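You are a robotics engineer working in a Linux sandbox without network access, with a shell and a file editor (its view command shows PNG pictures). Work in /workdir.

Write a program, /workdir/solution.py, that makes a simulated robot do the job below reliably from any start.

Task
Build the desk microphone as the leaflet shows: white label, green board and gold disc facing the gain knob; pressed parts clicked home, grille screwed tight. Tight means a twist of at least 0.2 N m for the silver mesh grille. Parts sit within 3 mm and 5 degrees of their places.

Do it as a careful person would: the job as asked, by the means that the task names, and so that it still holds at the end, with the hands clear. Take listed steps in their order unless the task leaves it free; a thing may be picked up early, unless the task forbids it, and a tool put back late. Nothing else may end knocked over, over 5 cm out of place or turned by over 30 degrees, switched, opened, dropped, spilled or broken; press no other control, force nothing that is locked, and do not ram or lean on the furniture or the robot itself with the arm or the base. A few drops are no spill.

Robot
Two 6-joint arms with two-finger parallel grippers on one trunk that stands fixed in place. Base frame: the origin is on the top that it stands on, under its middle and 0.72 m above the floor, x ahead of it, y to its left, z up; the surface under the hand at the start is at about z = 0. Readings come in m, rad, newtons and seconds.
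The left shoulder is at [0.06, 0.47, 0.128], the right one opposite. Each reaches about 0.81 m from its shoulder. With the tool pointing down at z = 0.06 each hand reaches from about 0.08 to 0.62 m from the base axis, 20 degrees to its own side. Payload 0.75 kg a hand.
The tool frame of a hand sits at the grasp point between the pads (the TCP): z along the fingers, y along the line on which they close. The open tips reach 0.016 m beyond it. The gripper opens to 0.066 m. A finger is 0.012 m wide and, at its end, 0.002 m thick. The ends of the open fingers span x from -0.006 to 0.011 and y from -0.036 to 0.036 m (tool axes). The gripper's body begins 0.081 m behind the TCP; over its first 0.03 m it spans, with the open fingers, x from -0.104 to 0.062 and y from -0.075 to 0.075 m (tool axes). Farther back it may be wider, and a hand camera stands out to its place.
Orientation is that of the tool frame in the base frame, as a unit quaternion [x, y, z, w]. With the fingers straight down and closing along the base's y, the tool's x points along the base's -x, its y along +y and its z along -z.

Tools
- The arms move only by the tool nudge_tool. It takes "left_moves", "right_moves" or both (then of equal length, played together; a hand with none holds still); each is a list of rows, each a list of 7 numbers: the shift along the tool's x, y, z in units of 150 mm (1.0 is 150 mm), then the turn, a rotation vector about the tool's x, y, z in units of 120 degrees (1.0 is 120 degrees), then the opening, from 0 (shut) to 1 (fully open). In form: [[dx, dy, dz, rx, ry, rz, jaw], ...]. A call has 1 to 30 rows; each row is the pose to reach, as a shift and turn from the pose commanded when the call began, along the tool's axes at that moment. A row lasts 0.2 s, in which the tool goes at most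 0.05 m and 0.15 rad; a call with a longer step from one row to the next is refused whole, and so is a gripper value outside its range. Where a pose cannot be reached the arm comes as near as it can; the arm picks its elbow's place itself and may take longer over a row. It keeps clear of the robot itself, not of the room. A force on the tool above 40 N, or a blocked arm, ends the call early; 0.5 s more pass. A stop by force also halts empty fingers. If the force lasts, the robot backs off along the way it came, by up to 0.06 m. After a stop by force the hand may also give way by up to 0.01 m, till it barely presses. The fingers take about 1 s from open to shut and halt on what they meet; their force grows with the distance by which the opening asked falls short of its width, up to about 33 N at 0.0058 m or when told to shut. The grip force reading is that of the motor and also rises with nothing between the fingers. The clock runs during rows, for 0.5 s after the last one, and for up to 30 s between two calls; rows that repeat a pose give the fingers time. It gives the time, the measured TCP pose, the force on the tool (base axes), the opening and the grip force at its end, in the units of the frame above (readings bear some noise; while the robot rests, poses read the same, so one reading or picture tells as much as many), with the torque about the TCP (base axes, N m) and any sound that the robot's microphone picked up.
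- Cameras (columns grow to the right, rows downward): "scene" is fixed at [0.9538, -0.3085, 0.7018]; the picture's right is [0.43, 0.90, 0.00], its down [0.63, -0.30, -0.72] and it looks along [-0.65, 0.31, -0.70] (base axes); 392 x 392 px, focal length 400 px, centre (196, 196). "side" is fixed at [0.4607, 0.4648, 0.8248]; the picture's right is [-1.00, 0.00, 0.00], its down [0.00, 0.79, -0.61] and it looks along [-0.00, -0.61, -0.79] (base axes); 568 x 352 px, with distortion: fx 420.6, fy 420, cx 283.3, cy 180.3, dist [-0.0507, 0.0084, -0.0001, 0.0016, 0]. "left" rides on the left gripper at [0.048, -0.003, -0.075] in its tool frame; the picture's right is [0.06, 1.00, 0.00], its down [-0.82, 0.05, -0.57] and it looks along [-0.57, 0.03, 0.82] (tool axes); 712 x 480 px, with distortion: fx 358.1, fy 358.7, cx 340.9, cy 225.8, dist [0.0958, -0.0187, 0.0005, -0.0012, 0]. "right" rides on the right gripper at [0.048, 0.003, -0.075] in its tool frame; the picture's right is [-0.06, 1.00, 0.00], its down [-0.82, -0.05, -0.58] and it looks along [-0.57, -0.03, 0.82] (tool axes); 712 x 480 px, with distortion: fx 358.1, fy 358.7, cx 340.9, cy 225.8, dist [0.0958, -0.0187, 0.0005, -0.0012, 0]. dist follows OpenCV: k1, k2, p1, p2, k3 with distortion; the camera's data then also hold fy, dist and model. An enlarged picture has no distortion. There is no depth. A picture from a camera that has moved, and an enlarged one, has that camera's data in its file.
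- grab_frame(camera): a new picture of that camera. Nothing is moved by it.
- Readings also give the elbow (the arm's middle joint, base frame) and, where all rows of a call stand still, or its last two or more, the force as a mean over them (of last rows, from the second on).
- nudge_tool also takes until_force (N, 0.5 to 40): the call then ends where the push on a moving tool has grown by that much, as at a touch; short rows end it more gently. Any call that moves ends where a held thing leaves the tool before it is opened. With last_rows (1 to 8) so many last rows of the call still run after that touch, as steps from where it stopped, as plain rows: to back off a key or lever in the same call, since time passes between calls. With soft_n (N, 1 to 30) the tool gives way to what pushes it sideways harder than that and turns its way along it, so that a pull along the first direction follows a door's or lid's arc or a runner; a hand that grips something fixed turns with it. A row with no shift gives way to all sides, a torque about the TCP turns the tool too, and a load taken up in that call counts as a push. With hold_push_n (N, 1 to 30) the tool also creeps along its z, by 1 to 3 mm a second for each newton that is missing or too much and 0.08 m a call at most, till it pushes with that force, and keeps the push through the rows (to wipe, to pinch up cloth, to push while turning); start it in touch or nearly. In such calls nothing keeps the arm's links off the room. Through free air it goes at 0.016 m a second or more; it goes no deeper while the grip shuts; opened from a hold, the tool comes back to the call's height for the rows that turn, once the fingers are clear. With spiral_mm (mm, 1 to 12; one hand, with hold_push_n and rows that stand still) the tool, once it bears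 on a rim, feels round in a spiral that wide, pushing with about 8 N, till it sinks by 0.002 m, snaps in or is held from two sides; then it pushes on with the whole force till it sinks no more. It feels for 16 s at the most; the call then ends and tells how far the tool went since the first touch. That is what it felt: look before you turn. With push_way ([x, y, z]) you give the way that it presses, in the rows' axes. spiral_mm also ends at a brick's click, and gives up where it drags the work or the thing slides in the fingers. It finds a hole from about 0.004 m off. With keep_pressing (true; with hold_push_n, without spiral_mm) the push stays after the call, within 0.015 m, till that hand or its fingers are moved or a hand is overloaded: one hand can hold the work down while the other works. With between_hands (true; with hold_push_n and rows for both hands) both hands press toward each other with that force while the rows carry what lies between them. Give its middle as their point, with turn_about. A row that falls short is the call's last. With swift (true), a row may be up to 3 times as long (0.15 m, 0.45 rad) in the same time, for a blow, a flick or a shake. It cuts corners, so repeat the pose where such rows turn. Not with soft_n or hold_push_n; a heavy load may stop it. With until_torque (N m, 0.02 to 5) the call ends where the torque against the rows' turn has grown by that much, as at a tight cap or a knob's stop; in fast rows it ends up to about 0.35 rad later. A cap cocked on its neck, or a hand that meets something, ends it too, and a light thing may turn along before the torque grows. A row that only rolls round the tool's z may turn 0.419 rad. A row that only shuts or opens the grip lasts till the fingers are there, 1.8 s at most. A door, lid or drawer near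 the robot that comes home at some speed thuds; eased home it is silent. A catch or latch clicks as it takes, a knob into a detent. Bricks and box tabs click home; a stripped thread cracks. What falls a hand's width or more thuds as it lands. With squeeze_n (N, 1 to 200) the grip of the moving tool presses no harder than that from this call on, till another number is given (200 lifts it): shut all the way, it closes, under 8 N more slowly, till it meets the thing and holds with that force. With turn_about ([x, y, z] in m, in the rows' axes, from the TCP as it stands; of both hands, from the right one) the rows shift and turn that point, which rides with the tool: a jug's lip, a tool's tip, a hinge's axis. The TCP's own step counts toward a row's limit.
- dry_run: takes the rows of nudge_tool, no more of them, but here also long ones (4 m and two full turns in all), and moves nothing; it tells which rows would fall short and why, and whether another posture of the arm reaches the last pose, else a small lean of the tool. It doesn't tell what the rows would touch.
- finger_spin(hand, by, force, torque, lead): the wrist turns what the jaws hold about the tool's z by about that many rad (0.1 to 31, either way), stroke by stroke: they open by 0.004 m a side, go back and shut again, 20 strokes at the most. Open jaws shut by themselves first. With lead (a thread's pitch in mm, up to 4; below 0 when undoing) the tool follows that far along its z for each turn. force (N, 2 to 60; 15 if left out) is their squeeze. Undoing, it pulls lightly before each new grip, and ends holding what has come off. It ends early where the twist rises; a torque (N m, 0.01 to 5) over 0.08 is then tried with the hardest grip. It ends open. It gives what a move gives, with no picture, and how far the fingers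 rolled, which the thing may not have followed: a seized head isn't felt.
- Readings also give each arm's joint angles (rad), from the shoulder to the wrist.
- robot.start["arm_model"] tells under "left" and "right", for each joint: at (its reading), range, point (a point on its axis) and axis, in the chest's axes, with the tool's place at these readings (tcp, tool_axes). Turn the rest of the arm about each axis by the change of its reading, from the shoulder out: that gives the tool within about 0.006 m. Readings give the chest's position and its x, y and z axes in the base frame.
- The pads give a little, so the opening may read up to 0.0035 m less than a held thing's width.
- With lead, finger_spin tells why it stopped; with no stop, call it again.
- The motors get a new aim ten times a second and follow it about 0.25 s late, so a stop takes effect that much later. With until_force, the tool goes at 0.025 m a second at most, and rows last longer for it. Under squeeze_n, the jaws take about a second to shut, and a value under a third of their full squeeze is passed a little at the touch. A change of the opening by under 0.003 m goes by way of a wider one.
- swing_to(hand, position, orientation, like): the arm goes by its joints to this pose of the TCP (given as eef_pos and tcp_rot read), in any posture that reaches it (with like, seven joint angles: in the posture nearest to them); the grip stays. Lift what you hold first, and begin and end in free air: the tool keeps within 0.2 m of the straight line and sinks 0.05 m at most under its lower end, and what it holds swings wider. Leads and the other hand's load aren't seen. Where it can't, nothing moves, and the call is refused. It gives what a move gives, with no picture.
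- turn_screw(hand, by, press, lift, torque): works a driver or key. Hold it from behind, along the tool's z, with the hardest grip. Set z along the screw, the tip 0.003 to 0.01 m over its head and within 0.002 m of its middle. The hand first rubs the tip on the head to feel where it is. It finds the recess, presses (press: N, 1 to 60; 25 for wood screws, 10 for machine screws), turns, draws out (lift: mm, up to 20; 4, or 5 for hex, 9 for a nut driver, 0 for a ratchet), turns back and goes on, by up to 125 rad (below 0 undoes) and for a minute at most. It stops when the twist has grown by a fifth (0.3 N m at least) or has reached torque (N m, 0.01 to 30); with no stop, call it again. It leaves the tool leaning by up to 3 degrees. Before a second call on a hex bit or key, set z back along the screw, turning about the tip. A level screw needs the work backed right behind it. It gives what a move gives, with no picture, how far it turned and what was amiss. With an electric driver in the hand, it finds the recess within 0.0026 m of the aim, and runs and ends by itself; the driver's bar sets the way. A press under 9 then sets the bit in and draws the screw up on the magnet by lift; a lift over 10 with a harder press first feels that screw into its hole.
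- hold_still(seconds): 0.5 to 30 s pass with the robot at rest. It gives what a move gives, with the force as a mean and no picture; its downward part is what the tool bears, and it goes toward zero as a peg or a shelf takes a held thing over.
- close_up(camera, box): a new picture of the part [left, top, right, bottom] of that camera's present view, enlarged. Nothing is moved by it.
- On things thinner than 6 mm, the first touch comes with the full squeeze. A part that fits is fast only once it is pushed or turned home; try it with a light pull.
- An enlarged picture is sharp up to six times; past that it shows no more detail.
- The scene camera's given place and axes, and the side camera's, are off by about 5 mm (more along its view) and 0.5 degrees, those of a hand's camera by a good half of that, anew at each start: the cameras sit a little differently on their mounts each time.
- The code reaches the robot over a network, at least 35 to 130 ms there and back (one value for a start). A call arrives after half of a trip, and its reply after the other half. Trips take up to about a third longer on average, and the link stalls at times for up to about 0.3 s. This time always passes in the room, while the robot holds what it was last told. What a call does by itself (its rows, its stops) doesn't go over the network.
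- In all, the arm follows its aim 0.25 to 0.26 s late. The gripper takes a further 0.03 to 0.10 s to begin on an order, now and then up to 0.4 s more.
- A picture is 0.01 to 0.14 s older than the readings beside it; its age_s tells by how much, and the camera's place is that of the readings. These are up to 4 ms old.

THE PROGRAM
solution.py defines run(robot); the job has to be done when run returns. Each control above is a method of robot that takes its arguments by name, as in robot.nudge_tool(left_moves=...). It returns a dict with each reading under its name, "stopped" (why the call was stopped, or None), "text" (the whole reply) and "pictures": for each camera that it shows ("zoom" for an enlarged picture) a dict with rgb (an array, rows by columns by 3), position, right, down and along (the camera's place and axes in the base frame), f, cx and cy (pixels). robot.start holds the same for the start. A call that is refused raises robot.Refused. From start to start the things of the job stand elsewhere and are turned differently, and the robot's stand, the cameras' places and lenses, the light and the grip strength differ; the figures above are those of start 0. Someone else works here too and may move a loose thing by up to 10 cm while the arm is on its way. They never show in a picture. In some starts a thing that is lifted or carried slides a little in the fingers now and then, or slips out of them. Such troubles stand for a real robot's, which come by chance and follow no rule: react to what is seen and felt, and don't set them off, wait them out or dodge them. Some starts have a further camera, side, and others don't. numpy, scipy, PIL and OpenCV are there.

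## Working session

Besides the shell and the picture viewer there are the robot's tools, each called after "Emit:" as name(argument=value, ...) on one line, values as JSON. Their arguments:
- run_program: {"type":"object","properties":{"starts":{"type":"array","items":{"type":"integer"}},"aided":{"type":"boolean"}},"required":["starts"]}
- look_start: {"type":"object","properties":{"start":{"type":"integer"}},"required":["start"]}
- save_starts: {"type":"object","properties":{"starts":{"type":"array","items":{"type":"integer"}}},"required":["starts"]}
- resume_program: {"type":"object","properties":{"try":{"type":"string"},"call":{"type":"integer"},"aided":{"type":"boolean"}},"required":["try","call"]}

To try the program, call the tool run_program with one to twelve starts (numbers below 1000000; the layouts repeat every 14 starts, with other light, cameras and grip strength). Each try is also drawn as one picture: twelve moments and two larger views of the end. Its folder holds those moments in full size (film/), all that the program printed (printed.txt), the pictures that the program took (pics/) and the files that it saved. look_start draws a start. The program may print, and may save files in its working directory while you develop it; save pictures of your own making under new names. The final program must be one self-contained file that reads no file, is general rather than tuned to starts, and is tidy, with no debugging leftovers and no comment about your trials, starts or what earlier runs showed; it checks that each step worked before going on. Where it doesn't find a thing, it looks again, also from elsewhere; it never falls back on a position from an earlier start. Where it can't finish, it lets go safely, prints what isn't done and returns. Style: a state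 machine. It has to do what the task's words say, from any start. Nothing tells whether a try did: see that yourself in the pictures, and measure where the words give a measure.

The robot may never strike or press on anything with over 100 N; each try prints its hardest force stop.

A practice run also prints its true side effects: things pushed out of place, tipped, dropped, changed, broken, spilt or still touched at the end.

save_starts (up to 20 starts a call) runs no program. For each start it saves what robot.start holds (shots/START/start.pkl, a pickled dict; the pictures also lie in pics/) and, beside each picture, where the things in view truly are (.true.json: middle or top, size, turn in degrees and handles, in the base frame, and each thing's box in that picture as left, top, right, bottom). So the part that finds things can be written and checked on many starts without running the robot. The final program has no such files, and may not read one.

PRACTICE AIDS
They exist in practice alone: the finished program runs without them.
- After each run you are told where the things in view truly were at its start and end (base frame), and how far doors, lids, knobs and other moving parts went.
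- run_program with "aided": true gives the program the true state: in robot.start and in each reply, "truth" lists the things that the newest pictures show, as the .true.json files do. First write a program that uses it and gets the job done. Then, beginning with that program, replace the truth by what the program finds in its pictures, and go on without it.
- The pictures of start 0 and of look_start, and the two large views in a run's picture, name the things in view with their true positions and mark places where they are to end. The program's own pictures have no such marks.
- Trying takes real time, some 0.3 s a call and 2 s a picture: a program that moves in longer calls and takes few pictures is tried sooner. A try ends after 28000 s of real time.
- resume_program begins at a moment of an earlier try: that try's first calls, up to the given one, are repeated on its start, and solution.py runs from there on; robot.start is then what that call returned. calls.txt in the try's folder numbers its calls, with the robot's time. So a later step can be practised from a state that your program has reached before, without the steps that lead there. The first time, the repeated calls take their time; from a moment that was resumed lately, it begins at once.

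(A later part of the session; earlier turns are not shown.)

```bash
cd /workdir && cat arm.py
```

```text
from search import *


# ---------------------------------------------------------------- the arms

OPEN_WIDTH = 0.066
ROW_SHIFT, ROW_TURN = 0.15, 120 * DEG
JOINT_STIFFNESS = np.array([80, 280, 260, 60, 115, 25])
FRICTION_READING = np.array([1.7, 2.8, 2.4, 0.8, 1.3, 0.35]) / DEG
WAIST, SHOULDER, ELBOW, TWIST, BEND, ROLL = range(6)
WRIST = np.array([0, 0, -0.2])
PAD = np.array([5.3, 0, 12]) * MM
FIRST_ERROR = np.diag(np.r_[np.array([1, 1, 1, 2.5, 2.5, 2.5]) * DEG, np.array([7, 7, 1]) * MM] ** 2)


def finger(side, grow):
    tip = [(x, y, 16 + grow) for x in (0.3 - grow, 10.3 + grow) for y in (-0.2 - grow, 1.5 + grow)]
    root = [(-26.5 - grow, 7.3 - grow, -58), (-26.5, 20, -58), (24.7 + grow, 7.3 - grow, -58), (24.7 + grow, 35 + 4 * grow, -58)]
    return Block("black", [(x, side * y, z) for x, y, z in tip + root])


FINGERS = {grow: [finger(side, grow) for side in (-1, 1)] for grow in (0, 0.6)}


def fingers(width, grow=0.6):
    """The two fingers in the tool's frame, a little enlarged unless told otherwise."""
    return [(solid, pose((0, side * width / 2, 0))) for side, solid in zip((-1, 1), FINGERS[grow])]


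def hand_points(width):
    """Points on the outside of the hand and on its camera's line of sight, in the tool's frame."""
    ends = [corners([piece]) for piece in fingers(width, 0)]
    along = [end[:4] + share * (end[4:] - end[:4]) for end in ends for share in np.linspace(0, 1, 6)]
    body = [(x, y, z) for x in np.linspace(-104, 62, 7) for y in np.linspace(-75, 75, 6) for z in (-81, -111)]
    camera = [(66, y, -62) for y in (-22, 0, 22)] + [(39, 0, -57), (31, 0, -40), (22, 0, -23)]
    wrist = [(x, y, z) for x in (-40, 40) for y in (-40, 40) for z in (-155, -200)]
    return np.concatenate([*along, np.array(body + camera + wrist) * MM])


def hand_frame(heading, tilt):
    """Fingers that lean from straight down by `tilt` toward `heading`, with the camera on the low side."""
    ahead = np.array([np.cos(heading), np.sin(heading), 0])
    z, x = ahead * np.sin(tilt) - UP * np.cos(tilt), -ahead * np.cos(tilt) - UP * np.sin(tilt)
    return np.c_[x, np.cross(z, x), z]


def camera_pose(data):
    u, _, v = np.linalg.svd(np.c_[data["right"], data["down"], data["along"]])
    return pose(data["position"], u @ v)


def raised(T, height):
    return pose(T[:3, 3] + UP * height, T[:3, :3])


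def line(A, B, shift=0.03, angle=0.1):
    """Evenly spaced poses from A (left out) to B."""
    step = step_between(A, B)
    count = int(max(np.linalg.norm(step[:3]) / shift, np.linalg.norm(step[3:]) / angle)) + 1
    return [nudged(A, step * (i + 1) / count) for i in range(count)]


class Arm:
    """One arm. Its poses are true ones: the readings, corrected by the joint offsets that its camera reveals."""

    def __init__(self, rig, side):
        self.rig, self.side = rig, side
        start = rig.robot.start
        model, chest = start["arm_model"][side], np.array(start["chest position"])
        self.used = [i for i, (low, high) in enumerate(model["range"]) if high > low]
        self.home, self.limits, axes, points = (np.array(model[key])[self.used] for key in ("at", "range", "axis", "point"))
        self.axes, self.points = unit(axes), points + chest
        self.crosses = np.array([np.cross(np.eye(3), axis) for axis in self.axes])
        u, _, v = np.linalg.svd(np.array(model["tool_axes"]).T)
        self.home_tool = pose(model["tcp"] + chest, u @ v)
        self.shoulder = self.points[SHOULDER]
        self.links = np.linalg.norm(np.diff([self.shoulder, self.points[ELBOW], carry(self.home_tool, WRIST)], axis=0), axis=1)
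        self.error, self.error_cov, self.oriented = np.zeros(9), FIRST_ERROR, False
        self.slack, self.jaw = np.zeros(6), 1.0
        self.q = self.joints_of(start)
        self.read(start)
        self.read_mount = inverse(self.forward(self.q)[0]) @ camera_pose(start["pictures"][side])
        self.mount = self.read_mount

    def forward(self, q):
        """The tool's pose, its rates of change with the joints, and the joints' places."""
        R, p, axes, points = np.eye(3), np.zeros(3), np.empty((6, 3)), np.empty((6, 3))
        for j, (angle, K) in enumerate(zip(q - self.home, self.crosses)):
            axes[j], points[j] = R @ self.axes[j], R @ self.points[j] + p
            R = R @ (np.eye(3) + np.sin(angle) * K + (1 - np.cos(angle)) * K @ K)
            p = points[j] - R @ self.points[j]
        T = pose(p, R) @ self.home_tool
        return T, np.r_[np.cross(axes, T[:3, 3] - points).T, axes.T], points

    def inverse(self, T, q):
        for _ in range(30):
            now, J, _ = self.forward(q)
            miss = step_between(now, T)
            if abs(miss).max() < 1e-6:
                break
            step = np.linalg.solve(J.T @ J + 1e-6 * np.eye(6), J.T @ miss)
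            q = q + step * min(1, 0.4 / abs(step).max())
        return q

    def bearings(self, wrist):
        """The waist's, shoulder's and elbow's angles that put the wrist there, each from a zero of its own."""
        span, (upper, fore) = wrist - self.shoulder, self.links
        length = np.linalg.norm(span)
        lift, bend = np.arccos(np.clip([(upper ** 2 + length ** 2 - fore ** 2) / (2 * upper * length),
                                        (upper ** 2 + fore ** 2 - length ** 2) / (2 * upper * fore)], -1, 1))
        return np.array([heading_of(span) * self.axes[WAIST, 2], -np.arcsin(span[2] / length) - lift, -bend])

    def posture(self, T):
        """The joints for a pose with the elbow up and the wrist bent down, and the wrist's distance from the shoulder."""
        T, q = pose(-self.error[6:]) @ T, np.zeros(6)
        q[:3] = self.home[:3] + wrap(self.bearings(carry(T, WRIST)) - self.bearings(carry(self.home_tool, WRIST)))
        straight, J, _ = self.forward(q)
        R, axes = straight[:3, :3].T @ T[:3, :3], straight[:3, :3].T @ J[3:, 3:]
        way = np.sign(axes[1, 1])
        q[TWIST] = np.arctan2(way * R[1, 2], way * R[0, 2]) * np.sign(axes[2, 0])
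        q[BEND] = np.arccos(np.clip(R[2, 2], -1, 1))
        q[ROLL] = np.arctan2(way * R[2, 1], -way * R[2, 0]) * np.sign(axes[2, 2])
        return q - self.error[:6], np.linalg.norm(carry(T, WRIST) - self.shoulder)

    def joints_of(self, reply):
        """The joint readings, made finer by the tool's reading."""
        T = pose(reply[self.side + "_eef_pos"], Rotation.from_quat(reply[self.side + "_tcp_rot"]).as_matrix())
        q = np.array(reply[self.side + "_joint angles"])[self.used]
        now, J, _ = self.forward(q)
        weighted = J.T / np.repeat([0.04 * MM, 0.1 * DEG], 3) ** 2
        return q + np.linalg.solve(weighted @ J + np.eye(6) / (0.05 * DEG) ** 2, weighted @ step_between(now, T))

    def read(self, reply):
        self.note_joints(self.joints_of(reply))
        self.width, self.moment = reply[self.side + "_grip_width"], np.array(reply[self.side + "_moment"])
        self.force = np.array(reply.get(self.side + "_mean force", reply[self.side + "_ft_force"]))

    def feel_slack(self):
        """In free air the force reading is the joints' friction, which tells how far each aim leads."""
        T, J, points = self.forward(self.q)
        torques = -np.cross(J[3:].T, carry(T, WRIST) - points) @ self.force - J[3:].T @ self.moment
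        self.slack = self.slack + np.array([0.5, 0.7, 0.8, 0.7, 0.9, 0.6]) * (torques / FRICTION_READING - self.slack)

    def note_joints(self, q):
        self.slack, self.q = self.slack - (q - self.q), q

    @property
    def tool(self):
        return pose(self.error[6:]) @ self.forward(self.q + self.error[:6])[0]

    @property
    def camera(self):
        return self.tool @ self.mount

    def joints_for(self, T, near):
        return self.inverse(pose(-self.error[6:]) @ T, near + self.error[:6]) - self.error[:6]

    def error_rates(self, point):
        """How a thing seen at this point seems to move with the arm's error."""
        T, J, _ = self.forward(self.q + self.error[:6])
        J[:3] += np.cross(J[3:].T, point - T[:3, 3]).T
        return np.c_[J, np.eye(6, 3)]

    def sight_doubt(self, point):
        """How far a thing at this point may seem off in this arm's camera."""
        H = self.error_rates(point)
        return H @ self.error_cov @ H.T + doubt(1.5 * MM, 0.7 * DEG, point - self.tool[:3, 3])

    def learn(self, seen, known, sigmas):
        """Corrects the arm's error from a thing's seen pose and its known one; returns the seen pose, corrected."""
        in_hand = inverse(self.tool) @ seen
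        H, miss = self.error_rates(seen[:3, 3]), step_between(seen, known)
        noise = doubt(1.2 * MM, 0.6 * DEG) + np.diag(np.square(sigmas))
        gain = self.error_cov @ H.T @ np.linalg.inv(H @ self.error_cov @ H.T + noise)
        self.error = self.error + gain @ miss
        self.error_cov = self.error_cov - gain @ H @ self.error_cov + np.diag(np.r_[np.full(6, 0.1 * DEG), np.full(3, 0.2 * MM)] ** 2)
        return self.tool @ in_hand

    def tool_at(self, q):
        return pose(self.error[6:]) @ self.forward(q + self.error[:6])[0]

    def skeleton(self, q):
        """The places of the shoulder, the elbow, the wrist and the TCP."""
        T, _, points = self.forward(q + self.error[:6])
        return np.array([self.shoulder, points[ELBOW], carry(T, WRIST), T[:3, 3]]) + self.error[6:]

    def body(self):
        """Generous solids around the arm and its hand."""
        body, joints = placed([box("black", (-110, 80), (-85, 85), (-200, -50))], self.tool), self.skeleton(self.q)
        for a, b in zip(joints, joints[1:]):
            z = unit(b - a)
            x = unit(np.cross(z, np.eye(3)[abs(z).argmin()]))
            body.append((rod("black", 65, -40, np.linalg.norm(b - a) / MM + 20), pose(a, np.c_[x, np.cross(z, x), z])))
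        return body

    def calibrate(self):
        """Finds how the camera sits on the hand, from its view of the empty fingers."""
        tips = [(x, y, z) for x in (0, 0.01) for y in (-0.045, 0.045) for z in (0.016, -0.01)]
        picture = self.rig.look(self.side, carry(self.tool, tips), 0.005)
        picture.screen = []
        fit = locate(picture, fingers(self.width, 0), self.tool, doubt(3 * MM, 0.3 * DEG, self.tool[:3, 3] - picture.eye))
        if fit.support > 0.35:
            self.mount = inverse(fit.T) @ picture.camera
        return fit.support > 0.35

    def play(self, q, way):
        """By how much each joint's aim must lead before its friction lets it move that way."""
        reach = np.hypot(*(self.forward(q)[0][:2, 3] - self.shoulder[:2]))
        forth = np.array([0.18, 0.9 * reach, 0.42, 0.1, 0.18, 0.14])
        back = np.where(np.arange(6) == SHOULDER, 1.6 * reach, forth)
        return np.where(way > 0, forth, back) * np.sign(way) * DEG

    def send(self, aims, **options):
        """Plays joint aims as rows, which count from the present aim."""
        origin = inverse(self.forward(self.q + self.slack)[0])
        rows = [origin @ self.forward(q)[0] for q in aims]
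        rows = [np.r_[T[:3, 3] / ROW_SHIFT, turn_vector(T[:3, :3]) / ROW_TURN, self.jaw].tolist() for T in rows]
        self.slack = aims[-1] - self.q
        reply = self.rig.call("nudge_tool", **{self.side + "_moves": rows}, **options)
        if reply["stopped"]:
            self.slack = np.zeros(6)
        return reply

    def ramp(self, aim, rows, **options):
        start = self.q + self.slack
        return self.send([start + (aim - start) * (i + 1) / rows for i in range(rows)], **options)

    def track(self, path, **options):
        """Moves through the joint poses. Each joint's aim leads by its play, and is centred at the end."""
        while path:
            part, path = path[:26], path[26:]
            rest, way, aims = self.q, np.zeros(6), []
            for q in part:
                due = abs(q - rest) > 0.04 * DEG
                way, rest = np.where(due, q - rest, way), np.where(due, q, rest)
                aims.append(q + self.play(q, way))
            reply = self.send(aims + ([] if path else [aims[-1]] * 2 + [q]), **options)
            if reply["stopped"]:
                break
            if not path:
                self.slack = np.clip(self.slack, -0.3 * DEG, 0.3 * DEG)
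                self.feel_slack()
        return reply

    def follow(self, poses, **options):
        path = [self.q]
        for T in poses:
            path.append(self.joints_for(T, path[-1]))
        return self.track(path[1:], **options)

    def swing(self, start, end, shift=0.035):
        """Joint poses in even steps from start (left out) to end."""
        samples = [self.forward(start + (end - start) * k / 4)[0] for k in range(5)]
        steps = np.array([step_between(A, B) for A, B in zip(samples, samples[1:])])
        count = int(4 * max(np.linalg.norm(steps[:, :3], axis=1).max() / shift, np.linalg.norm(steps[:, 3:], axis=1).max() / 0.1)) + 1
        return [start + (end - start) * (k + 1) / count for k in range(count)]

    def move(self, T, shift=0.03, **options):
        return self.follow(line(self.tool, T, shift), **options)

    def step(self, change, rows=2, **options):
        """Moves some joints a little, and eases the aims of the others."""
        lead = 0.85 * self.play(self.q, change)
        kept = np.sign(change) * np.clip(self.slack * np.sign(change), abs(lead), 2.5 * abs(lead))
        start = self.q + np.where(change == 0, 0.4 * self.slack, kept)
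        return self.send([start + change * (i + 1) / rows for i in range(rows)], **options)

    def lowered(self, q, point, height):
        """The joints with the shoulder alone turned until this point of the tool is at the given height."""
        q = q.copy()
        for _ in range(3):
            at = carry(self.tool_at(q), point)
            q[SHOULDER] += (at[2] - height) / np.hypot(*(at - self.shoulder)[:2])
        return q

    def above(self, goal, point, height):
        """The pose from which the shoulder alone lowers that point of the tool by `height` into the goal."""
        return self.tool_at(self.lowered(self.joints_for(goal, self.q), point, carry(goal, point)[2] + height))

    def miss_below(self, goal, point):
        """How the tool would miss its goal, at this point of it, if the shoulder alone lowered it there."""
        target = carry(goal, point)
        q = self.lowered(self.q, point, target[2])
        T, J, _ = self.forward(q + self.error[:6])
        J[:3] += np.cross(J[3:].T, T[:3, :3] @ point).T
        return step_between(self.tool_at(q) @ pose(point), goal @ pose(point)), J

    def aimed(self, goal, point, within):
        miss = self.miss_below(goal, point)[0]
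        return np.linalg.norm(miss[:2]) < within and np.linalg.norm(miss[3:]) < 0.8 * DEG + within / 0.05

    def trim(self, goal, point, within, rounds=6):
        """Brings the tool onto the shoulder's arc through the goal, by the wrist as far as that serves."""
        weights = 1 / np.array([0.1 * MM, 0.1 * MM, 0.1 * MM, 1 * DEG, 1 * DEG, 0.7 * DEG])
        for _ in range(rounds):
            if self.aimed(goal, point, within):
                break
            miss, J = self.miss_below(goal, point)
            free = abs(np.linalg.solve(J, miss)) > np.array([0.25, 0, 0.7, 0, 0, 0.4]) * DEG
            change = np.zeros(6)
            change[free] = np.linalg.lstsq(J[:, free] * weights[:, None], miss * weights, rcond=None)[0]
            rise = J[2] @ change - J[2, SHOULDER] * change[SHOULDER]
            change[SHOULDER] *= rise < -2 * MM
            self.step(np.where(abs(change) > 0.02 * DEG, change, 0))
            self.feel_slack()

    def lower(self, point, height, pace=2 * MM):
        """Lowers that point of the tool to the height by the shoulder alone."""
        change = self.lowered(self.q, point, height) - self.q
        return self.step(change, int(np.clip(abs(carry(self.tool, point)[2] - height) / pace + 1, 1, 25)))

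    def yielding(self, q, force, point):
        """By how much the aims must lead for this point of the tool to push with that force."""
        T, J, _ = self.forward(q + self.error[:6])
        return J.T @ np.r_[force, np.cross(T[:3, :3] @ point, force)] / JOINT_STIFFNESS

    def push(self, q, force, point, rows=5, **options):
        """Aims for the joint pose, pressing straight down with that point of the tool."""
        return self.ramp(q + self.yielding(q, -UP * force, point), rows, **options)

    def stay(self, rows, **options):
        return self.send([self.q + self.slack] * rows, **options)

    def set_jaw(self, width):
        self.jaw = min(width / OPEN_WIDTH, 1.0)
        return self.stay(3)


class Rig:
    """The robot: its two arms and its cameras."""

    def __init__(self, robot):
        self.robot = robot
        self.lenses, self.clicks = robot.start["pictures"], 0
        self.arms = {side: Arm(self, side) for side in ("left", "right")}

    def call(self, name, **arguments):
        reply = getattr(self.robot, name)(**arguments)
        self.clicks += bool(re.search(r"heard:.*(snap|click)", reply["text"]))
        if "left_eef_pos" in reply:
            for arm in self.arms.values():
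                arm.read(reply)
        return reply

    def box_around(self, camera, points, margin):
        """The part of the camera's view that shows the points, in its own pixels."""
        lens, arm = self.lenses[camera], self.arms.get(camera)
        size = np.array(lens["rgb"].shape[1::-1])
        if points is None:
            return [0, 0, *size.tolist()]
        local = carry(inverse(arm.camera if arm else camera_pose(lens)), points)
        flat = np.clip(local[:, :2] / np.maximum(local[:, 2:], 0.01), -1.2, 1.2)
        k1, k2 = lens.get("dist", (0, 0))[:2]
        r2 = (flat ** 2).sum(1, keepdims=True)
        pixels = flat * (1 + k1 * r2 + k2 * r2 ** 2) * lens["f"] + (lens["cx"], lens["cy"])
        pad = margin * lens["f"] / max(np.median(local[:, 2]), 0.03)
        low, high = np.clip(pixels.min(0) - pad, 0, size), np.clip(pixels.max(0) + pad, 0, size)
        half = np.clip(((high - low) / size).max(), 1 / 6, 1) * size / 2
        middle = np.clip((low + high) / 2, half, size - half)
        return np.r_[middle - half, middle + half].round().astype(int).tolist()

    def look(self, camera, points=None, margin=0.01):
        """A new picture of that camera, enlarged on the points."""
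        data = self.call("close_up", camera=camera, box=self.box_around(camera, points, margin))["pictures"]["zoom"]
        T, arm = camera_pose(data), self.arms.get(camera)
        if arm:
            arm.note_joints(arm.inverse(T @ inverse(arm.read_mount), arm.q))
            T, screen = arm.camera, shifted(fingers(arm.width), arm.tool)
        else:
            screen = [piece for arm in self.arms.values() for piece in arm.body()]
        return Picture(np.ascontiguousarray(data["rgb"]), T, data["f"], (data["cx"] - 0.5, data["cy"] - 0.5), screen)
```

```bash
cd /workdir && cat bench.py
```

```text
from arm import *


# ---------------------------------------------------------------- the bench

class Handling(NamedTuple):
    """How a part is held and put in, in mm and degrees."""
    height: float  # of the pads above its foot
    tilts: tuple  # of the hand, so that its camera sees the part's foot
    gates: tuple  # heights above its seat at which its foot has to pass a rim
    clicks: bool = False
    thread: float = 0  # height above its seat at which it begins to be screwed
    spacing: float = 10  # between the headings from which it can be gripped


STEPS = {
    "knob": Handling(7.5, (20, 30), (6.7,), clicks=True),
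    "mount": Handling(21, (20, 30), (10,), clicks=True),
    "chassis": Handling(83, (12, 18), (9.5,), clicks=True),
    "tube": Handling(15, (32, 40), (68, 5)),
    "ring": Handling(7.5, (22, 30), (18,)),
    "capsule": Handling(23.5, (15, 25, 35), (8,), clicks=True, spacing=90),
    "grille": Handling(15, (32, 40), (48, 7.7), thread=3.3),
    "foam": Handling(15, (32, 40), (46.5,)),
}
FULL_REACH = 0.597
VIEW_BACK = 0.09


class Setback(Exception):
    """A step has not worked."""


def spun(T, angle):
    return T @ upright((0, 0, 0), angle)


def backed(T, distance):
    return T @ pose((0, 0, -distance))


def grip_pose(height, tilt, heading=0.0):
    """The tool's pose, in a part's frame, with the pads on its axis at that height."""
    R = hand_frame(heading, tilt)
    return pose(UP * height - R @ PAD, R)


def span(name, grip):
    """The part's width between the pads."""
    ways = grip[:3, 1] * np.c_[[-1, 1]]
    return sum(0.1 - min(cast(KIT[name].body, carry(grip, PAD) - 0.1 * way, way[None])[0][0], 0.1) for way in ways)


def opening(name, grip):
    return min(span(name, grip) + 22 * MM, OPEN_WIDTH)


def overlook(goal, gate):
    """Where a part waits, above and short of its goal, while the camera takes in the assembly."""
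    return pose(goal[:3, 3] + UP * (gate + 0.025) - 0.03 * level(heading_of(-goal[:3, 0])), goal[:3, :3])


class Room:
    """The free room. Things count as upright cylinders, save those around `axis`, and the leaflet as a wedge beside the board."""

    def __init__(self, bench, axis=None):
        self.board = bench.board
        posts = [(0, 0, 0.06, 9), (0, 0, 9, 0.29 if bench.board is None else BOARD_TOP)]
        for name, T in bench.places.items():
            for piece in shifted(bench.body(name), T):
                points = corners([piece])
                middle = (points.min(0) + points.max(0))[:2] / 2
                posts.append((*middle, np.linalg.norm(points[:, :2] - middle, axis=1).max(), points[:, 2].max()))
        self.posts = np.array([post for post in posts if axis is None or np.hypot(*(axis[:2] - post[:2])) > post[2]])

    def clearance(self, points):
        beside = np.hypot(points[:, :1] - self.posts[:, 0], points[:, 1:2] - self.posts[:, 1]) - self.posts[:, 2]
        return np.maximum(beside, points[:, 2:] - self.posts[:, 3]).min()

    def leaflet_clearance(self, points):
        if self.board is None:
            return np.inf
        x, y, z = abs(carry(inverse(self.board), points)).T
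        return np.max([x - 0.34, y - 0.39, z - 0.26, 0.88 * (0.16 - y) + 0.47 * z], axis=0).min()

    def strain(self, arm, poses, points):
        """How awkward the worst of these poses is for the arm; infinite if it can't take one."""
        worst = 0.0
        for T in poses:
            q, reach = arm.posture(T)
            if reach > FULL_REACH or q[BEND] < 15 * DEG or abs(q[TWIST]) > 125 * DEG or (abs(q - arm.limits.mean(1)) > np.ptp(arm.limits, axis=1) / 2 - 0.1).any():
                return np.inf
            shoulder, elbow, wrist, _ = arm.skeleton(q)
            hand = carry(T, points)
            links = np.r_[np.linspace(shoulder, elbow, 12) + UP * 0.01, np.linspace(elbow, wrist, 12) - UP * 0.04]
            room = self.clearance(hand)
            if room < 2 * MM:
                return np.inf
            excess = np.array([(reach - 0.53) / 0.03, abs(q[TWIST]) / (70 * DEG), (40 * DEG - q[BEND]) / (10 * DEG),
                               (0.025 - room) / 0.007, (0.015 - self.leaflet_clearance(np.r_[hand, links])) / 0.012])
            worst = max(worst, (np.maximum(excess, 0) ** 2).sum())
        return worst


class Bench:
    """What is known of the things on the table, how to find them, and how the arms get about among them."""

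    def __init__(self, rig):
        self.rig, self.board, self.woods = rig, None, {}
        self.places, self.seats, self.front = {}, {"stand": np.eye(4)}, None

    def body(self, name):
        """A thing's solids. The stand counts with all that is built on it, the knob last to mark its front."""
        if name != "stand":
            return KIT[name].body
        built = list(self.seats)
        return [piece for each in built[2:] + built[:2] for piece in shifted(KIT[each].body, self.seats[each])]

    def floor(self, points):
        """The height of the board or the table under each point."""
        return np.where((abs(carry(inverse(self.board), points))[..., :2] < BOARD_HALF).all(-1), BOARD_TOP, 0)

    def settle(self, name, T):
        """Notes that a thing stands upright at T."""
        self.places[name] = upright([*T[:2, 3], self.floor(T[:3, 3])], yaw_of(T))
        if name == "stand":
            self.front = yaw_of(T)

    def travel(self, arm, T, load=()):
        """Swings the arm to the pose, lifted by its shoulder as far as the things on the table need."""
        room, points = Room(self), np.array([*hand_points(max(arm.width, arm.jaw * OPEN_WIDTH)), *load])
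        start, end = arm.q, arm.posture(T)[0]

        def merit(lift):
            hand = np.concatenate([carry(arm.tool_at(q + lift), points) for q in np.linspace(start, end, 30)])
            return min(room.clearance(hand), room.leaflet_clearance(hand) + 0.02, 0.05) + 0.005 * lift[SHOULDER]

        lift = max((-np.eye(6)[SHOULDER] * angle * DEG for angle in range(0, 41, 4)), key=merit)
        stations = [start, start + lift, end + lift, end] if lift.any() else [start, end]
        if arm.track([q for a, b in zip(stations, stations[1:]) for q in arm.swing(a, b)])["stopped"]:
            raise Setback(f"the {arm.side} arm was stopped on its way")

    def park(self, arm, load=(), heading=0.0, tilt=25 * DEG):
        T = pose(arm.shoulder * (1, 1, 0) + 0.3 * level(heading) + 0.36 * UP, hand_frame(heading, tilt))
        if np.linalg.norm(arm.tool[:3, 3] - T[:3, 3]) > 0.05:
            self.travel(arm, T, load)

    def pick_strain(self, room, arm, name, grip):
        poses = [backed(self.places[name] @ grip, back) for back in (0, VIEW_BACK / 2, VIEW_BACK)]
        return room.strain(arm, poses + [raised(poses[0], 0.04)], hand_points(opening(name, grip)))

    def put_strain(self, room, arm, name, grip):
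        goal = self.places["stand"] @ KIT[name].seat @ grip
        poses = [goal, backed(goal, VIEW_BACK), overlook(goal, STEPS[name].gates[0] * MM)]
        return room.strain(arm, poses, hand_points(opening(name, grip)))

    def plan_grip(self, name, busy):
        """The arm and the grip (the tool's pose in the part's frame) that serve best both to pick the part and to put it in."""
        step, seat, options = STEPS[name], self.places["stand"] @ KIT[name].seat, []
        here, there = Room(self, self.places[name][:3, 3]), Room(self, seat[:3, 3])
        for arm in self.rig.arms.values():
            for tilt in step.tilts:
                grips = [grip_pose(step.height * MM, tilt * DEG, heading * DEG) for heading in np.arange(0, 360, step.spacing)]
                puts = np.array([self.put_strain(there, arm, name, grip) for grip in grips])
                picks = np.array([self.pick_strain(here, arm, name, grip) for grip in grips])
                total = picks + (puts if KIT[name].keyed else puts.min()) + 0.5 * (arm is not busy)
                options.append((total.min(), arm, grips[total.argmin()]))
        strain, arm, grip = min(options, key=lambda option: option[0])
        if np.isinf(strain):
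            raise Setback(f"no arm has room to take the {KIT[name].title} to its seat")
        return arm, grip

    def plan_goal(self, arm, name, held):
        """The tool's pose that brings the held part into its seat."""
        seat = self.places["stand"] @ KIT[name].seat
        grips = [spun(np.eye(4), angle * DEG) @ inverse(held) for angle in range(0, 360, 360 if KIT[name].keyed else 10)]
        room = Room(self, seat[:3, 3])
        strains = [self.put_strain(room, arm, name, grip) for grip in grips]
        return seat @ grips[np.argmin(strains)] if np.isfinite(min(strains)) else None

    def view(self, camera, points=None, margin=0.01):
        picture = self.rig.look(camera, points, margin)
        return picture, hue_maps(picture, self.woods[camera])

    def take_stock(self, camera):
        """Finds the board if it isn't known yet, and its colour in this camera. Gives a wide picture, or None if that fails."""
        picture = self.rig.look(camera)
        if self.board is None:
            self.board = find_board(picture)
        wood = None if self.board is None else wood_colour(picture, self.board)
        if wood is not None:
            self.woods[camera] = wood
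        return picture if camera in self.woods else None

    def scan(self, camera, wide, margin):
        """Enlarged pictures of the board and a margin around it, with the known things wiped from their colour maps."""
        middles = grid(*(np.linspace(0.085 - half - margin, half + margin - 0.085, int((half + margin) / 0.09) + 1) for half in BOARD_HALF))
        middles = carry(self.board, np.c_[middles, np.zeros(len(middles))])
        tile = np.array([(x, y, z) for x in (-0.085, 0.085) for y in (-0.085, 0.085) for z in (0, 0.08)]) @ self.board[:3, :3].T
        views = [self.view(camera, middle + tile, 0.02) for middle in middles[wide.holds(wide.project(middles), -30)]]
        for name, T in self.places.items():
            for view in views:
                blank(*view, shifted(self.body(name), T))
        return views

    def identify(self, name, camera, views, margin):
        """Looks closely at the likeliest places of a thing, and notes the one that bears it out."""
        part, body, best = KIT[name], self.body(name), (0.19, None, None)
        places = on_board(self.board, margin, np.clip(min(part.radius, part.height) / 5, 2 * MM, 5 * MM))
        places[:, 2] = self.floor(places)
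        rest = upright((0, 0, 0), yaw_of(self.board) if self.front is None else self.front)
        guesses, tried = sorted((guess for view in views for guess in likely_places(*view, body, rest, places)), key=lambda guess: -guess[0]), []
        for match, T in guesses:
            if len(tried) == 6 or (best[1] is not None and match < 0.7 * guesses[0][0]):
                break
            if all(np.linalg.norm(T[:3, 3] - other) > 0.015 for other in tried):
                tried.append(T[:3, 3])
                view = self.view(camera, corners(shifted(body, T)), 0.015)
                fit = locate(view[0], body, T, doubt([4 * MM, 4 * MM, 0.2 * MM], [0.1 * DEG, 0.1 * DEG, 2 * DEG]))
                best = max(best, (fit.support * colour_match(*view, body, fit.T), fit.T, view), key=lambda option: option[0])
        _, T, view = best
        if T is not None:
            self.settle(name, facing(*view, body, T, 0 if self.front is None else 0.3) if part.keyed else T)
            for view in views:
                blank(*view, shifted(body, T))

    def outlooks(self, free_arms):
        """The cameras to search with: the fixed ones, then those of the hands from above the table."""
        yield from (camera for camera in ("scene", "side") if camera in self.rig.lenses)
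        for arm in free_arms:
            for heading in (25, 60):
                self.park(arm, heading=-np.sign(arm.shoulder[1]) * heading * DEG, tilt=10 * DEG)
                yield arm.side
            self.park(arm)

    def find(self, names, free_arms):
        """Searches for those things, the bulkiest first, on the board and around it."""
        names = sorted(names, key=lambda name: -KIT[name].radius ** 2 * KIT[name].height)
        for camera in self.outlooks(free_arms):
            wide = self.take_stock(camera)
            for margin in (0.03, 0.15) if wide else ():
                views = self.scan(camera, wide, margin)
                for name in names:
                    if name not in self.places:
                        self.identify(name, camera, views, margin)
                if all(name in self.places for name in names):
                    return
```

```bash
cd /workdir && cat job.py devrun.py
```

```text
from bench import *


# ---------------------------------------------------------------- the job

SETBACKS_PER_PART = 8
HOVER = 7 * MM
STROKE = 120 * DEG
TIGHT_READING = 0.42  # N m; the wrist's own friction is part of the reading


def sound(fit, support=0.3):
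    return fit.support > support and fit.count > 30


class Job:
    """A state machine. Each state is a method that returns the next one, or raises a Setback."""

    def __init__(self, robot):
        self.rig = Rig(robot)
        self.bench = Bench(self.rig)
        self.todo, self.setbacks = list(STEPS), 0
        self.arm = self.grip = self.origin = None
        self.seen = self.held = self.seat = None  # fits: the loose part, the part in the tool's frame, its seat
        self.gates, self.clicks = [], 0

    def run(self, state):
        while state:
            try:
                state = state()
            except (Setback, self.rig.robot.Refused) as trouble:
                print(f"Setback: {trouble}")
                self.setbacks += 1
                endings = {self.give_up: self.finish, self.finish: self.report}
                state = endings.get(state, self.recover if self.setbacks <= SETBACKS_PER_PART else self.give_up)

    @property
    def name(self):
        return self.todo[0]

    @property
    def part(self):
        return KIT[self.name]

    @property
    def step(self):
        return STEPS[self.name]

    # ------------------------------------------------------------ seeing

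    def look(self, points, cov):
        """A picture from the working hand that takes in the points, with room for their doubt."""
        picture = self.rig.look(self.arm.side, points, 5 * MM + 2.5 * np.sqrt(np.diag(cov)[:3].max()))
        if self.held:
            picture.screen += shifted(self.part.body, self.arm.tool @ self.held.T)
        return picture

    def discover(self, name, frame=np.eye(4)):
        """Sights a thing at its place, and corrects that place and the arm's error. Gives the fit of a frame on the thing."""
        body, T = shifted(self.bench.body(name), inverse(frame)), self.bench.places[name] @ frame
        for unsure in (4 * MM, 20 * MM):
            sigmas = [unsure, unsure, 0.2 * MM, 0, 0, unsure / 0.1]
            cov = self.arm.sight_doubt(T[:3, 3]) + np.diag(np.square(sigmas))
            fit = locate(self.look(corners(shifted(body, T)), cov), body, T, cov)
            if sound(fit):
                fit.T = self.arm.learn(fit.T, T, sigmas[:5] + [sigmas[5] if KIT[name].keyed else 9])
                self.bench.settle(name, fit.T @ inverse(frame))
                return fit
        del self.bench.places[name]
        self.arm.error_cov = self.arm.error_cov + FIRST_ERROR / 4
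        raise Setback(f"the {KIT[name].title} isn't where it was")

    def follow_up(self, body, fit):
        """Sights a body anew after a short move."""
        cov = fit.cov + doubt(1.2 * MM, 0.6 * DEG)
        new = locate(self.look(corners(shifted(body, fit.T)), cov), body, fit.T, cov)
        if not sound(new, 0.2):
            raise Setback(f"the camera has lost the {self.part.title}")
        return new

    def holding(self):
        return self.held is not None and abs(self.arm.width - span(self.name, self.grip) + 1 * MM) < 4 * MM

    def load(self):
        return corners(shifted(self.part.body, self.held.T)) if self.held else ()

    def refit_held(self, points=(), beside=()):
        """Finds how the part sits in the fingers, in a picture that also shows the points. Gives the picture."""
        arm, body = self.arm, self.part.body
        if not self.holding():
            raise Setback(f"the {self.part.title} isn't in the fingers")
        picture = self.rig.look(arm.side, np.array([*carry(arm.tool, self.load()), *points]), 8 * MM)
        T, fingers_only = arm.tool @ self.held.T, picture.screen
        picture.screen = fingers_only + list(beside)
        lever = T[:3, 3] - carry(arm.tool, PAD)
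        fit = locate(picture, body, T, doubt(0.7 * MM, 1.2 * DEG, lever))
        if fit.support < 0.8 * self.held.support:
            fit = max(fit, locate(picture, body, T, doubt(3 * MM, 6 * DEG, lever)), key=lambda option: option.support + 0.04 * (option is fit))
        if not sound(fit, 0.15):
            raise Setback(f"the camera doesn't see how the {self.part.title} sits in the fingers")
        self.held = Fit(inverse(arm.tool) @ fit.T, fit.cov, fit.support)
        picture.screen = fingers_only + shifted(body, fit.T)
        return picture

    def measure(self):
        """Sights the held part and its seat in one picture. Gives the part's height above the seat."""
        body, cov = shifted(self.bench.body("stand"), inverse(self.part.seat)), self.seat.cov + doubt(0.6 * MM, 0.3 * DEG)
        around = carry(self.seat.T, [(x, y, z) for x in (-0.035, 0.035) for y in (-0.035, 0.035) for z in (-0.025, 0.01)])
        fit = locate(self.refit_held(around, shifted(body, self.seat.T)), body, self.seat.T, cov)
        self.seat = fit if sound(fit) else Fit(self.seat.T, cov)
        return self.gap()

    def gap(self):
        return (inverse(self.seat.T) @ self.arm.tool @ self.held.T)[2, 3]

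    # ------------------------------------------------------------ moving

    def goal(self, gap):
        """The tool's pose that holds the part in line with its seat, that far above it."""
        T = self.seat.T @ pose((0, 0, gap))
        if not self.part.keyed:
            T = spun(T, yaw_of(inverse(T) @ self.arm.tool @ self.held.T))
        return T @ inverse(self.held.T)

    def move(self, T, shift=0.012):
        if self.arm.move(T, shift)["stopped"]:
            raise Setback(f"the {self.arm.side} arm was stopped")

    def descend(self, goal, point, rounds=3):
        for _ in range(rounds):
            if (carry(self.arm.tool, point) - carry(goal, point))[2] > 0.7 * MM:
                self.arm.lower(point, carry(goal, point)[2])
                self.arm.feel_slack()

    def close_in(self, body, grip, point):
        """Brings the open fingers round a sighted body, and shuts them."""
        def goal():
            at = carry(grip, point)
            return pose(carry(self.seen.T, at) - turn(UP * yaw_of(self.seen.T)) @ at, turn(UP * yaw_of(self.seen.T))) @ grip

        for back in (0.035, 0):
            self.move(self.arm.above(backed(goal(), back), point, HOVER))
            self.seen = self.follow_up(body, self.seen)
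        self.arm.trim(goal(), point, 0.5 * MM)
        self.descend(goal(), point)
        self.seen = self.follow_up(body, self.seen)
        self.arm.set_jaw(0)

    def slide_to(self, gap):
        """Moves the part along its seat's axis until it hovers over that height."""
        for _ in range(6):
            reach = max(gap, self.gap() - HOVER - 0.02)
            self.move(self.arm.above(self.goal(reach), self.held.T[:3, 3], HOVER), 0.006)
            if self.measure() < gap + HOVER + 5 * MM:
                return
        raise Setback(f"the {self.part.title} doesn't slide down")

    def push_until(self, done, forces):
        for force in forces:
            if done():
                break
            self.arm.push(self.arm.joints_for(self.goal(self.gap()), self.arm.q), force, self.held.T[:3, 3])
            self.measure()
        return done()

    def let_go(self, width):
        self.arm.ramp(self.arm.q, 3)
        self.arm.set_jaw(width)
        self.held = None
        self.move(backed(self.arm.tool, 0.025), 0.008)

    def employ(self, arm):
        """Makes this the working arm; at its first use it finds its bearings from the stand."""
        for other in self.rig.arms.values():
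            if other is not arm:
                self.bench.park(other)
        self.arm = arm
        if not arm.oriented:
            stand = self.bench.places["stand"][:3, 3]
            top = corners(self.bench.body("stand"))[:, 2].max()
            view = pose(stand) @ grip_pose(max(top, 0.09), 25 * DEG, heading_of(stand - arm.shoulder))
            arm.jaw = 1.0
            self.bench.travel(arm, view @ pose((0.035, 0, -0.09)))
            if not arm.calibrate():
                raise Setback(f"the {arm.side} camera doesn't make out its fingers")
            self.discover("stand")
            arm.oriented = True

    # ------------------------------------------------------------ states

    def search(self):
        """Looks, with the arms out of the way, for all the things whose places aren't known."""
        for arm in self.rig.arms.values():
            self.bench.park(arm, self.load() if arm is self.arm else ())
        loose = [name for name in self.todo[bool(self.held):] if name not in self.bench.seats]
        free_arms = [arm for arm in self.rig.arms.values() if not (self.held and arm is self.arm)]
        self.bench.find([name for name in ["stand", *loose] if name not in self.bench.places], free_arms)
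        for name in ("stand", self.name):
            if name in ["stand", *loose] and name not in self.bench.places:
                raise Setback(f"the {KIT[name].title} is nowhere to be seen")
        return self.choose

    def choose(self):
        if not self.todo:
            return self.finish
        if "stand" not in self.bench.places:
            return self.search
        if self.held:
            return self.carry
        if self.name in self.bench.seats:
            return self.screw if self.step.thread else self.advance
        if self.name not in self.bench.places:
            return self.search
        arm, self.grip = self.bench.plan_grip(self.name, self.arm)
        self.employ(arm)
        return self.approach

    def approach(self):
        self.origin = self.bench.places[self.name]
        self.arm.jaw = opening(self.name, self.grip) / OPEN_WIDTH
        self.bench.travel(self.arm, backed(self.origin @ self.grip, VIEW_BACK))
        self.seen = self.discover(self.name)
        if np.linalg.norm(self.seen.T[:3, 3] - self.origin[:3, 3]) > 0.015:
            raise Setback(f"the {self.part.title} has shifted")
        return self.grasp

    def grasp(self):
        self.close_in(self.part.body, self.grip, PAD)
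        self.held = Fit(inverse(self.arm.tool) @ self.seen.T, self.seen.cov, 1.0)
        if not self.holding():
            raise Setback(f"the fingers have missed the {self.part.title}")
        self.bench.places.pop(self.name, None)
        self.move(raised(self.arm.tool, max(0.04, self.step.gates[0] * MM + 0.01)), 0.01)
        self.refit_held()
        return self.carry

    def carry(self):
        goal = self.bench.plan_goal(self.arm, self.name, self.held.T)
        if goal is None:
            self.put_back()
            raise Setback(f"the {self.part.title} has to be gripped anew")
        self.bench.travel(self.arm, overlook(goal, self.step.gates[0] * MM), self.load())
        self.refit_held()
        self.seat = self.discover("stand", self.part.seat)
        self.gates, self.clicks = [gate * MM for gate in self.step.gates], self.rig.clicks
        return self.align

    def align(self):
        gate = self.gates[0]
        self.slide_to(gate)
        for _ in range(4):
            if self.arm.aimed(self.goal(gate), self.held.T[:3, 3], 0.7 * MM):
                break
            self.arm.trim(self.goal(gate), self.held.T[:3, 3], 0.4 * MM)
            self.measure()
        return self.enter

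    def enter(self):
        gate, rest = self.gates.pop(0), self.step.thread * MM
        self.descend(self.goal(max(gate - 5 * MM, rest)), self.held.T[:3, 3], 1)
        self.measure()
        if not self.push_until(lambda: self.gap() < gate - 2.5 * MM or self.rig.clicks > self.clicks, (7, 11, 15)):
            raise Setback(f"the {self.part.title} has caught on a rim")
        return self.align if self.gates else self.press

    def press(self):
        rest = self.step.thread * MM
        if self.gap() > rest + HOVER + 5 * MM:
            self.slide_to(rest)
        if self.gap() > rest + 3 * MM:
            self.descend(self.goal(rest), self.held.T[:3, 3], 1)
            self.measure()
        if self.step.clicks:
            home = self.push_until(lambda: self.rig.clicks > self.clicks, (10, 15, 20, 25, 25))
        else:
            self.push_until(lambda: False, (7,))
            home = self.push_until(lambda: self.gap() < rest + 2 * MM, (11, 15, 19))
        if not home:
            raise Setback(f"the {self.part.title} doesn't go home")
        return self.release

    def release(self):
        self.grip = inverse(self.held.T)
        self.bench.seats[self.name] = self.part.seat @ pose((0, 0, self.step.thread * MM))
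        self.let_go(opening(self.name, self.grip))
        self.move(backed(self.arm.tool, VIEW_BACK - 0.025))
        return self.inspect

    def seated(self, rest):
        """Whether the camera shows the part that high over its seat, and in line with it."""
        frame, whole = self.part.seat, self.bench.body("stand")
        rest_of_it = [piece for piece in shifted(whole, inverse(frame)) if all(piece[0] is not own for own, _ in self.part.body)]
        self.seat = self.discover("stand", frame)
        T = self.seat.T @ pose((0, 0, rest))
        picture = self.rig.look(self.arm.side, corners(shifted(self.part.body, T)), 0.03)
        fingers_only = picture.screen
        picture.screen = fingers_only + shifted(self.part.body, T)
        base = locate(picture, rest_of_it, self.seat.T, doubt(1 * MM, 0.3 * DEG)).T
        picture.screen = fingers_only + shifted(rest_of_it, base)
        self.seen = locate(picture, self.part.body, base @ pose((0, 0, rest)), doubt([0.5 * MM, 0.5 * MM, 2.5 * MM], 1 * DEG))
        off = inverse(base @ pose((0, 0, rest))) @ self.seen.T
        print(f"The {self.part.title} is {np.linalg.norm(off[:3, 3]) / MM:.1f} mm and {lean_of(off) / DEG:.1f} degrees off its place.")
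        return sound(self.seen, 0.2) and np.linalg.norm(off[:3, 3]) < 2.3 * MM and lean_of(off) < 4 * DEG

    def inspect(self):
        if self.seated(self.step.thread * MM) or self.step.clicks:
            return self.choose
        self.setbacks += 1
        if self.setbacks > SETBACKS_PER_PART:
            return self.give_up
        del self.bench.seats[self.name]
        self.grip = spun(np.eye(4), yaw_of(inverse(self.seen.T) @ self.arm.tool) - yaw_of(self.grip)) @ self.grip
        return self.grasp

    def screw(self):
        """Grips the part from straight above, to turn it by the wrist."""
        frame = self.bench.seats[self.name]
        axis = self.bench.places["stand"] @ frame
        arm = min(self.rig.arms.values(), key=lambda arm: np.linalg.norm((axis[:3, 3] - arm.shoulder)[:2]))
        heading = heading_of(axis[:3, 3] - arm.shoulder)
        self.grip = pose(UP * 0.032, hand_frame(heading - yaw_of(axis), 0))
        if arm.posture(axis @ self.grip)[1] > FULL_REACH:
            raise Setback(f"the {self.part.title} is out of reach from above")
        self.employ(arm)
        arm.jaw = 1.0
        self.bench.travel(arm, pose(axis[:3, 3]) @ backed(grip_pose(0.03, 15 * DEG, heading), VIEW_BACK - 0.02))
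        self.seen = self.discover("stand", frame)
        self.close_in(shifted(self.bench.body("stand"), inverse(frame)), self.grip, np.zeros(3))
        return self.turn

    def turn(self):
        arm, q = self.arm, self.arm.q.copy()
        for _ in range(12):
            self.roll_back(q, -STROKE)
            arm.set_jaw(0)
            if abs(arm.width - 2 * self.part.radius + 1 * MM) > 4 * MM:
                raise Setback(f"the fingers have missed the {self.part.title}")
            while q[ROLL] < STROKE - 5 * DEG:
                rows = int(np.ceil(min(STROKE - q[ROLL], STROKE) / (4.1 * DEG)))
                q[ROLL] = min(q[ROLL] + STROKE, STROKE)
                if arm.push(q, 5, np.zeros(3), rows, until_torque=0.2)["stopped"] and self.tighten(q):
                    self.roll_back(q, 0)
                    return self.check_thread
        raise Setback(f"the {self.part.title} doesn't get tight")

    def roll_back(self, q, roll):
        self.arm.ramp(self.arm.q, 2)
        self.arm.set_jaw(OPEN_WIDTH)
        while abs(roll - self.arm.q[ROLL]) > 5 * DEG:
            q[ROLL] = self.arm.q[ROLL] + np.clip(roll - self.arm.q[ROLL], -150 * DEG, 150 * DEG)
            if self.arm.ramp(q, int(abs(q[ROLL] - self.arm.q[ROLL]) / 0.13) + 2)["stopped"]:
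                raise Setback(f"the {self.arm.side} arm was stopped")

    def tighten(self, q):
        """Turns on degree by degree, and tells whether the twist then shows the part to be tight."""
        q[ROLL], twists = self.arm.q[ROLL], []
        while len(twists) < 16 and max(twists, default=0) < TIGHT_READING:
            q[ROLL] += 1 * DEG
            self.arm.push(q, 5, np.zeros(3), 3)
            twists.append(self.arm.moment[2])
        print(f"The twist reads {max(twists):.2f} N m.")
        return max(twists) >= TIGHT_READING or np.median(twists[-5:]) > 0.33

    def check_thread(self):
        axis = self.seen.T[:3, 3]
        self.move(raised(self.arm.tool, 0.02))
        self.move(pose(axis) @ backed(grip_pose(0.03, 15 * DEG, heading_of(axis - self.arm.shoulder)), VIEW_BACK - 0.02))
        self.bench.seats[self.name] = self.part.seat
        if not self.seated(0):
            raise Setback(f"the {self.part.title} isn't down on its seat")
        return self.advance

    def advance(self):
        print(f"The {self.part.title} is in place.")
        self.todo, self.setbacks, self.seat = self.todo[1:], 0, None
        return self.choose

    def recover(self):
        """Gets the hand clear, with the part if it still holds it."""
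        if self.holding():
            over = self.seat is not None and np.linalg.norm((inverse(self.seat.T) @ self.arm.tool @ self.held.T)[:2, 3]) < 0.02
            self.move(raised(self.arm.tool, max(self.step.gates[0] * MM + 0.02 - self.gap(), 0.005) if over else 0.02), 0.006)
        elif self.arm:
            self.let_go(OPEN_WIDTH if self.arm.jaw == 0 else self.arm.jaw * OPEN_WIDTH)
            if self.arm.tool[2, 3] < 0.24:
                self.move(backed(self.arm.tool, 0.04))
        return self.choose

    def put_back(self):
        """Sets the held part down where it was taken from."""
        goal = self.origin @ inverse(self.held.T)
        self.bench.travel(self.arm, raised(goal, 0.04), self.load())
        self.move(self.arm.above(goal, PAD, HOVER))
        self.descend(raised(goal, -1 * MM), PAD)
        self.bench.settle(self.name, self.arm.tool @ self.held.T)
        self.let_go(opening(self.name, self.grip))

    def give_up(self):
        self.recover()
        if self.held:
            self.put_back()
        return self.finish

    def finish(self):
        for arm in self.rig.arms.values():
            self.bench.park(arm, self.load() if arm is self.arm else ())
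        return self.report

    def report(self):
        print("Not done: " + ", ".join(KIT[name].title for name in self.todo) if self.todo else "The microphone is built.")


def run(robot):
    job = Job(robot)
    job.run(job.search)
"""dev wrapper: logs states, fits and truth; pickles the job at each state for resuming"""
import job as J, bench as B, arm as A, pickle, sys, time, traceback, os, re
from job import *
from dev import NAMES, truthd
from shapes_dev import draw
np.set_printoptions(linewidth=200,suppress=True,precision=3)
U=np.array([MM,MM,MM,DEG,DEG,DEG])
def fmt(s): return ' '.join('%.1f'%v for v in s/U)
G=dict(n=0,truth={},k=0,t=0,job=None)
LOG=None
def log(*a): print(*a,file=LOG,flush=True)
class Spy:
    def __init__(s,robot): s.robot=robot; s.start=robot.start; s.Refused=robot.Refused; s.note(robot.start)
    def note(s,r):
        for n,t in truthd(r.get('truth') or []).items():
            o=G['truth'].get(n); G['truth'][n]=t
            if o and 'tilt' in t and (np.linalg.norm(np.subtract(o['centre'],t['centre']))>.004 or abs(o['tilt']-t['tilt'])>3):
                j=G['job']
                if not(j and j.held and j.todo and NAMES[j.name]==n): log('      TRUTH',G['n'],n,o['centre'],'->',t['centre'],'yaw',o['yaw'],t['yaw'],'tilt',t['tilt'])
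    def __getattr__(s,name):
        def f(**k):
            r=getattr(s.robot,name)(**k); G['n']+=1; s.note(r); G['t']=r.get('time_s',G['t'])
            if 'left_eef_pos' in r:
                w=' | '.join(l for l in r['text'].split('\n') if not re.match(r'(left|right|chest|time)[_ ]',l))
                if w.strip() or r['stopped']: log('      SAID',G['n'],w[:300])
            return r
        return f
real_locate=J.locate
def spy_locate(pic,body,T,cov,*a):
    f=real_locate(pic,body,T,cov,*a); who=sys._getframe(1).f_code.co_name; G['k']+=1
    log('    %d %s s%.2f n%d d %s'%(G['n'],who,f.support,f.count,fmt(step_between(T,f.T))))
    if G.get('dump',1):
        cv2.imwrite('o/%04d_%d_%s.jpg'%(G['n'],G['k'],who),draw(pic,[(body,f.T,(0,255,0))])[::-1,::-1,::-1],[1,88])
        pickle.dump(dict(png=cv2.imencode('.jpg',pic.rgb,[1,97])[1],camera=pic.camera,f=pic.f,centre=pic.centre,screen=pic.screen,body=body,T=T,cov=cov,fit=f.T),open('o/%04d_%d_%s.pkl'%(G['n'],G['k'],who),'wb'))
    return f
J.locate=B.locate=A.locate=spy_locate
real_measure=Job.measure
def measure(s):
    g=real_measure(s); M=inverse(s.seat.T)@s.arm.tool@s.held.T; rel=step_between(np.eye(4),M)
    if not s.part.keyed: rel[3:]=np.cross(UP,M[:3,2])
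    t=G['truth'].get(NAMES[s.name]); st=G['truth'].get(NAMES['stand']); tr=''
    if t and st: tr='true z %.0f xy %s tilt %s'%((t['foot_top_z'][0]-.007-s.part.seat[2,3])/MM,(carry(inverse(upright(st['centre'],st['yaw']*DEG)),t['centre'])-s.part.seat[:3,3])[:2].__truediv__(MM).round(0),t['tilt'])
    log('  REL',fmt(rel),'F',s.arm.force.round(0),'w',s.arm.width,tr); return g
Job.measure=measure
def wrap_state(name):
    f=getattr(Job,name)
    def g(s):
        if sys._getframe(1).f_code.co_name=='run':
            log('%d t%.0f STATE %s %s %s'%(G['n'],G['t'],name,s.todo[:1],s.arm and s.arm.side)); r=s.rig.robot; s.rig.robot=None
            if name in('choose','carry','align','screw','turn','grasp','recover','inspect','press'): pickle.dump((s,name,{k:v for k,v in G.items() if k!='job'}),open('st/%04d.pkl'%G['n'],'wb'))
            s.rig.robot=r
        try: return f(s)
        except Setback as e: log('  SETBACK',e); raise
    g.__name__=name; setattr(Job,name,g)
for n in 'search choose approach grasp carry align enter press release inspect screw turn check_thread advance recover give_up finish'.split(): wrap_state(n)
def run(robot,resume=None):
    global LOG
    LOG=open('log.txt','w'); os.makedirs('o',exist_ok=True); os.makedirs('st',exist_ok=True); t0=time.time()
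    if resume:
        job,state,g=pickle.load(open('/workdir/runs/'+resume,'rb')); G.update(g); job.rig.robot=Spy(robot)
    else:
        job,state=Job(Spy(robot)),'search'
        job.rig.lenses={c:dict(p,rgb=np.zeros(p['rgb'].shape[:2],np.bool_)) for c,p in job.rig.lenses.items()}
    G['job']=job
    try: job.run(getattr(job,state))
    except Exception: log(traceback.format_exc()); print(traceback.format_exc()[-600:])
    print('calls',G['n'],'sim %.0f real %.0f'%(G['t'],time.time()-t0))
```

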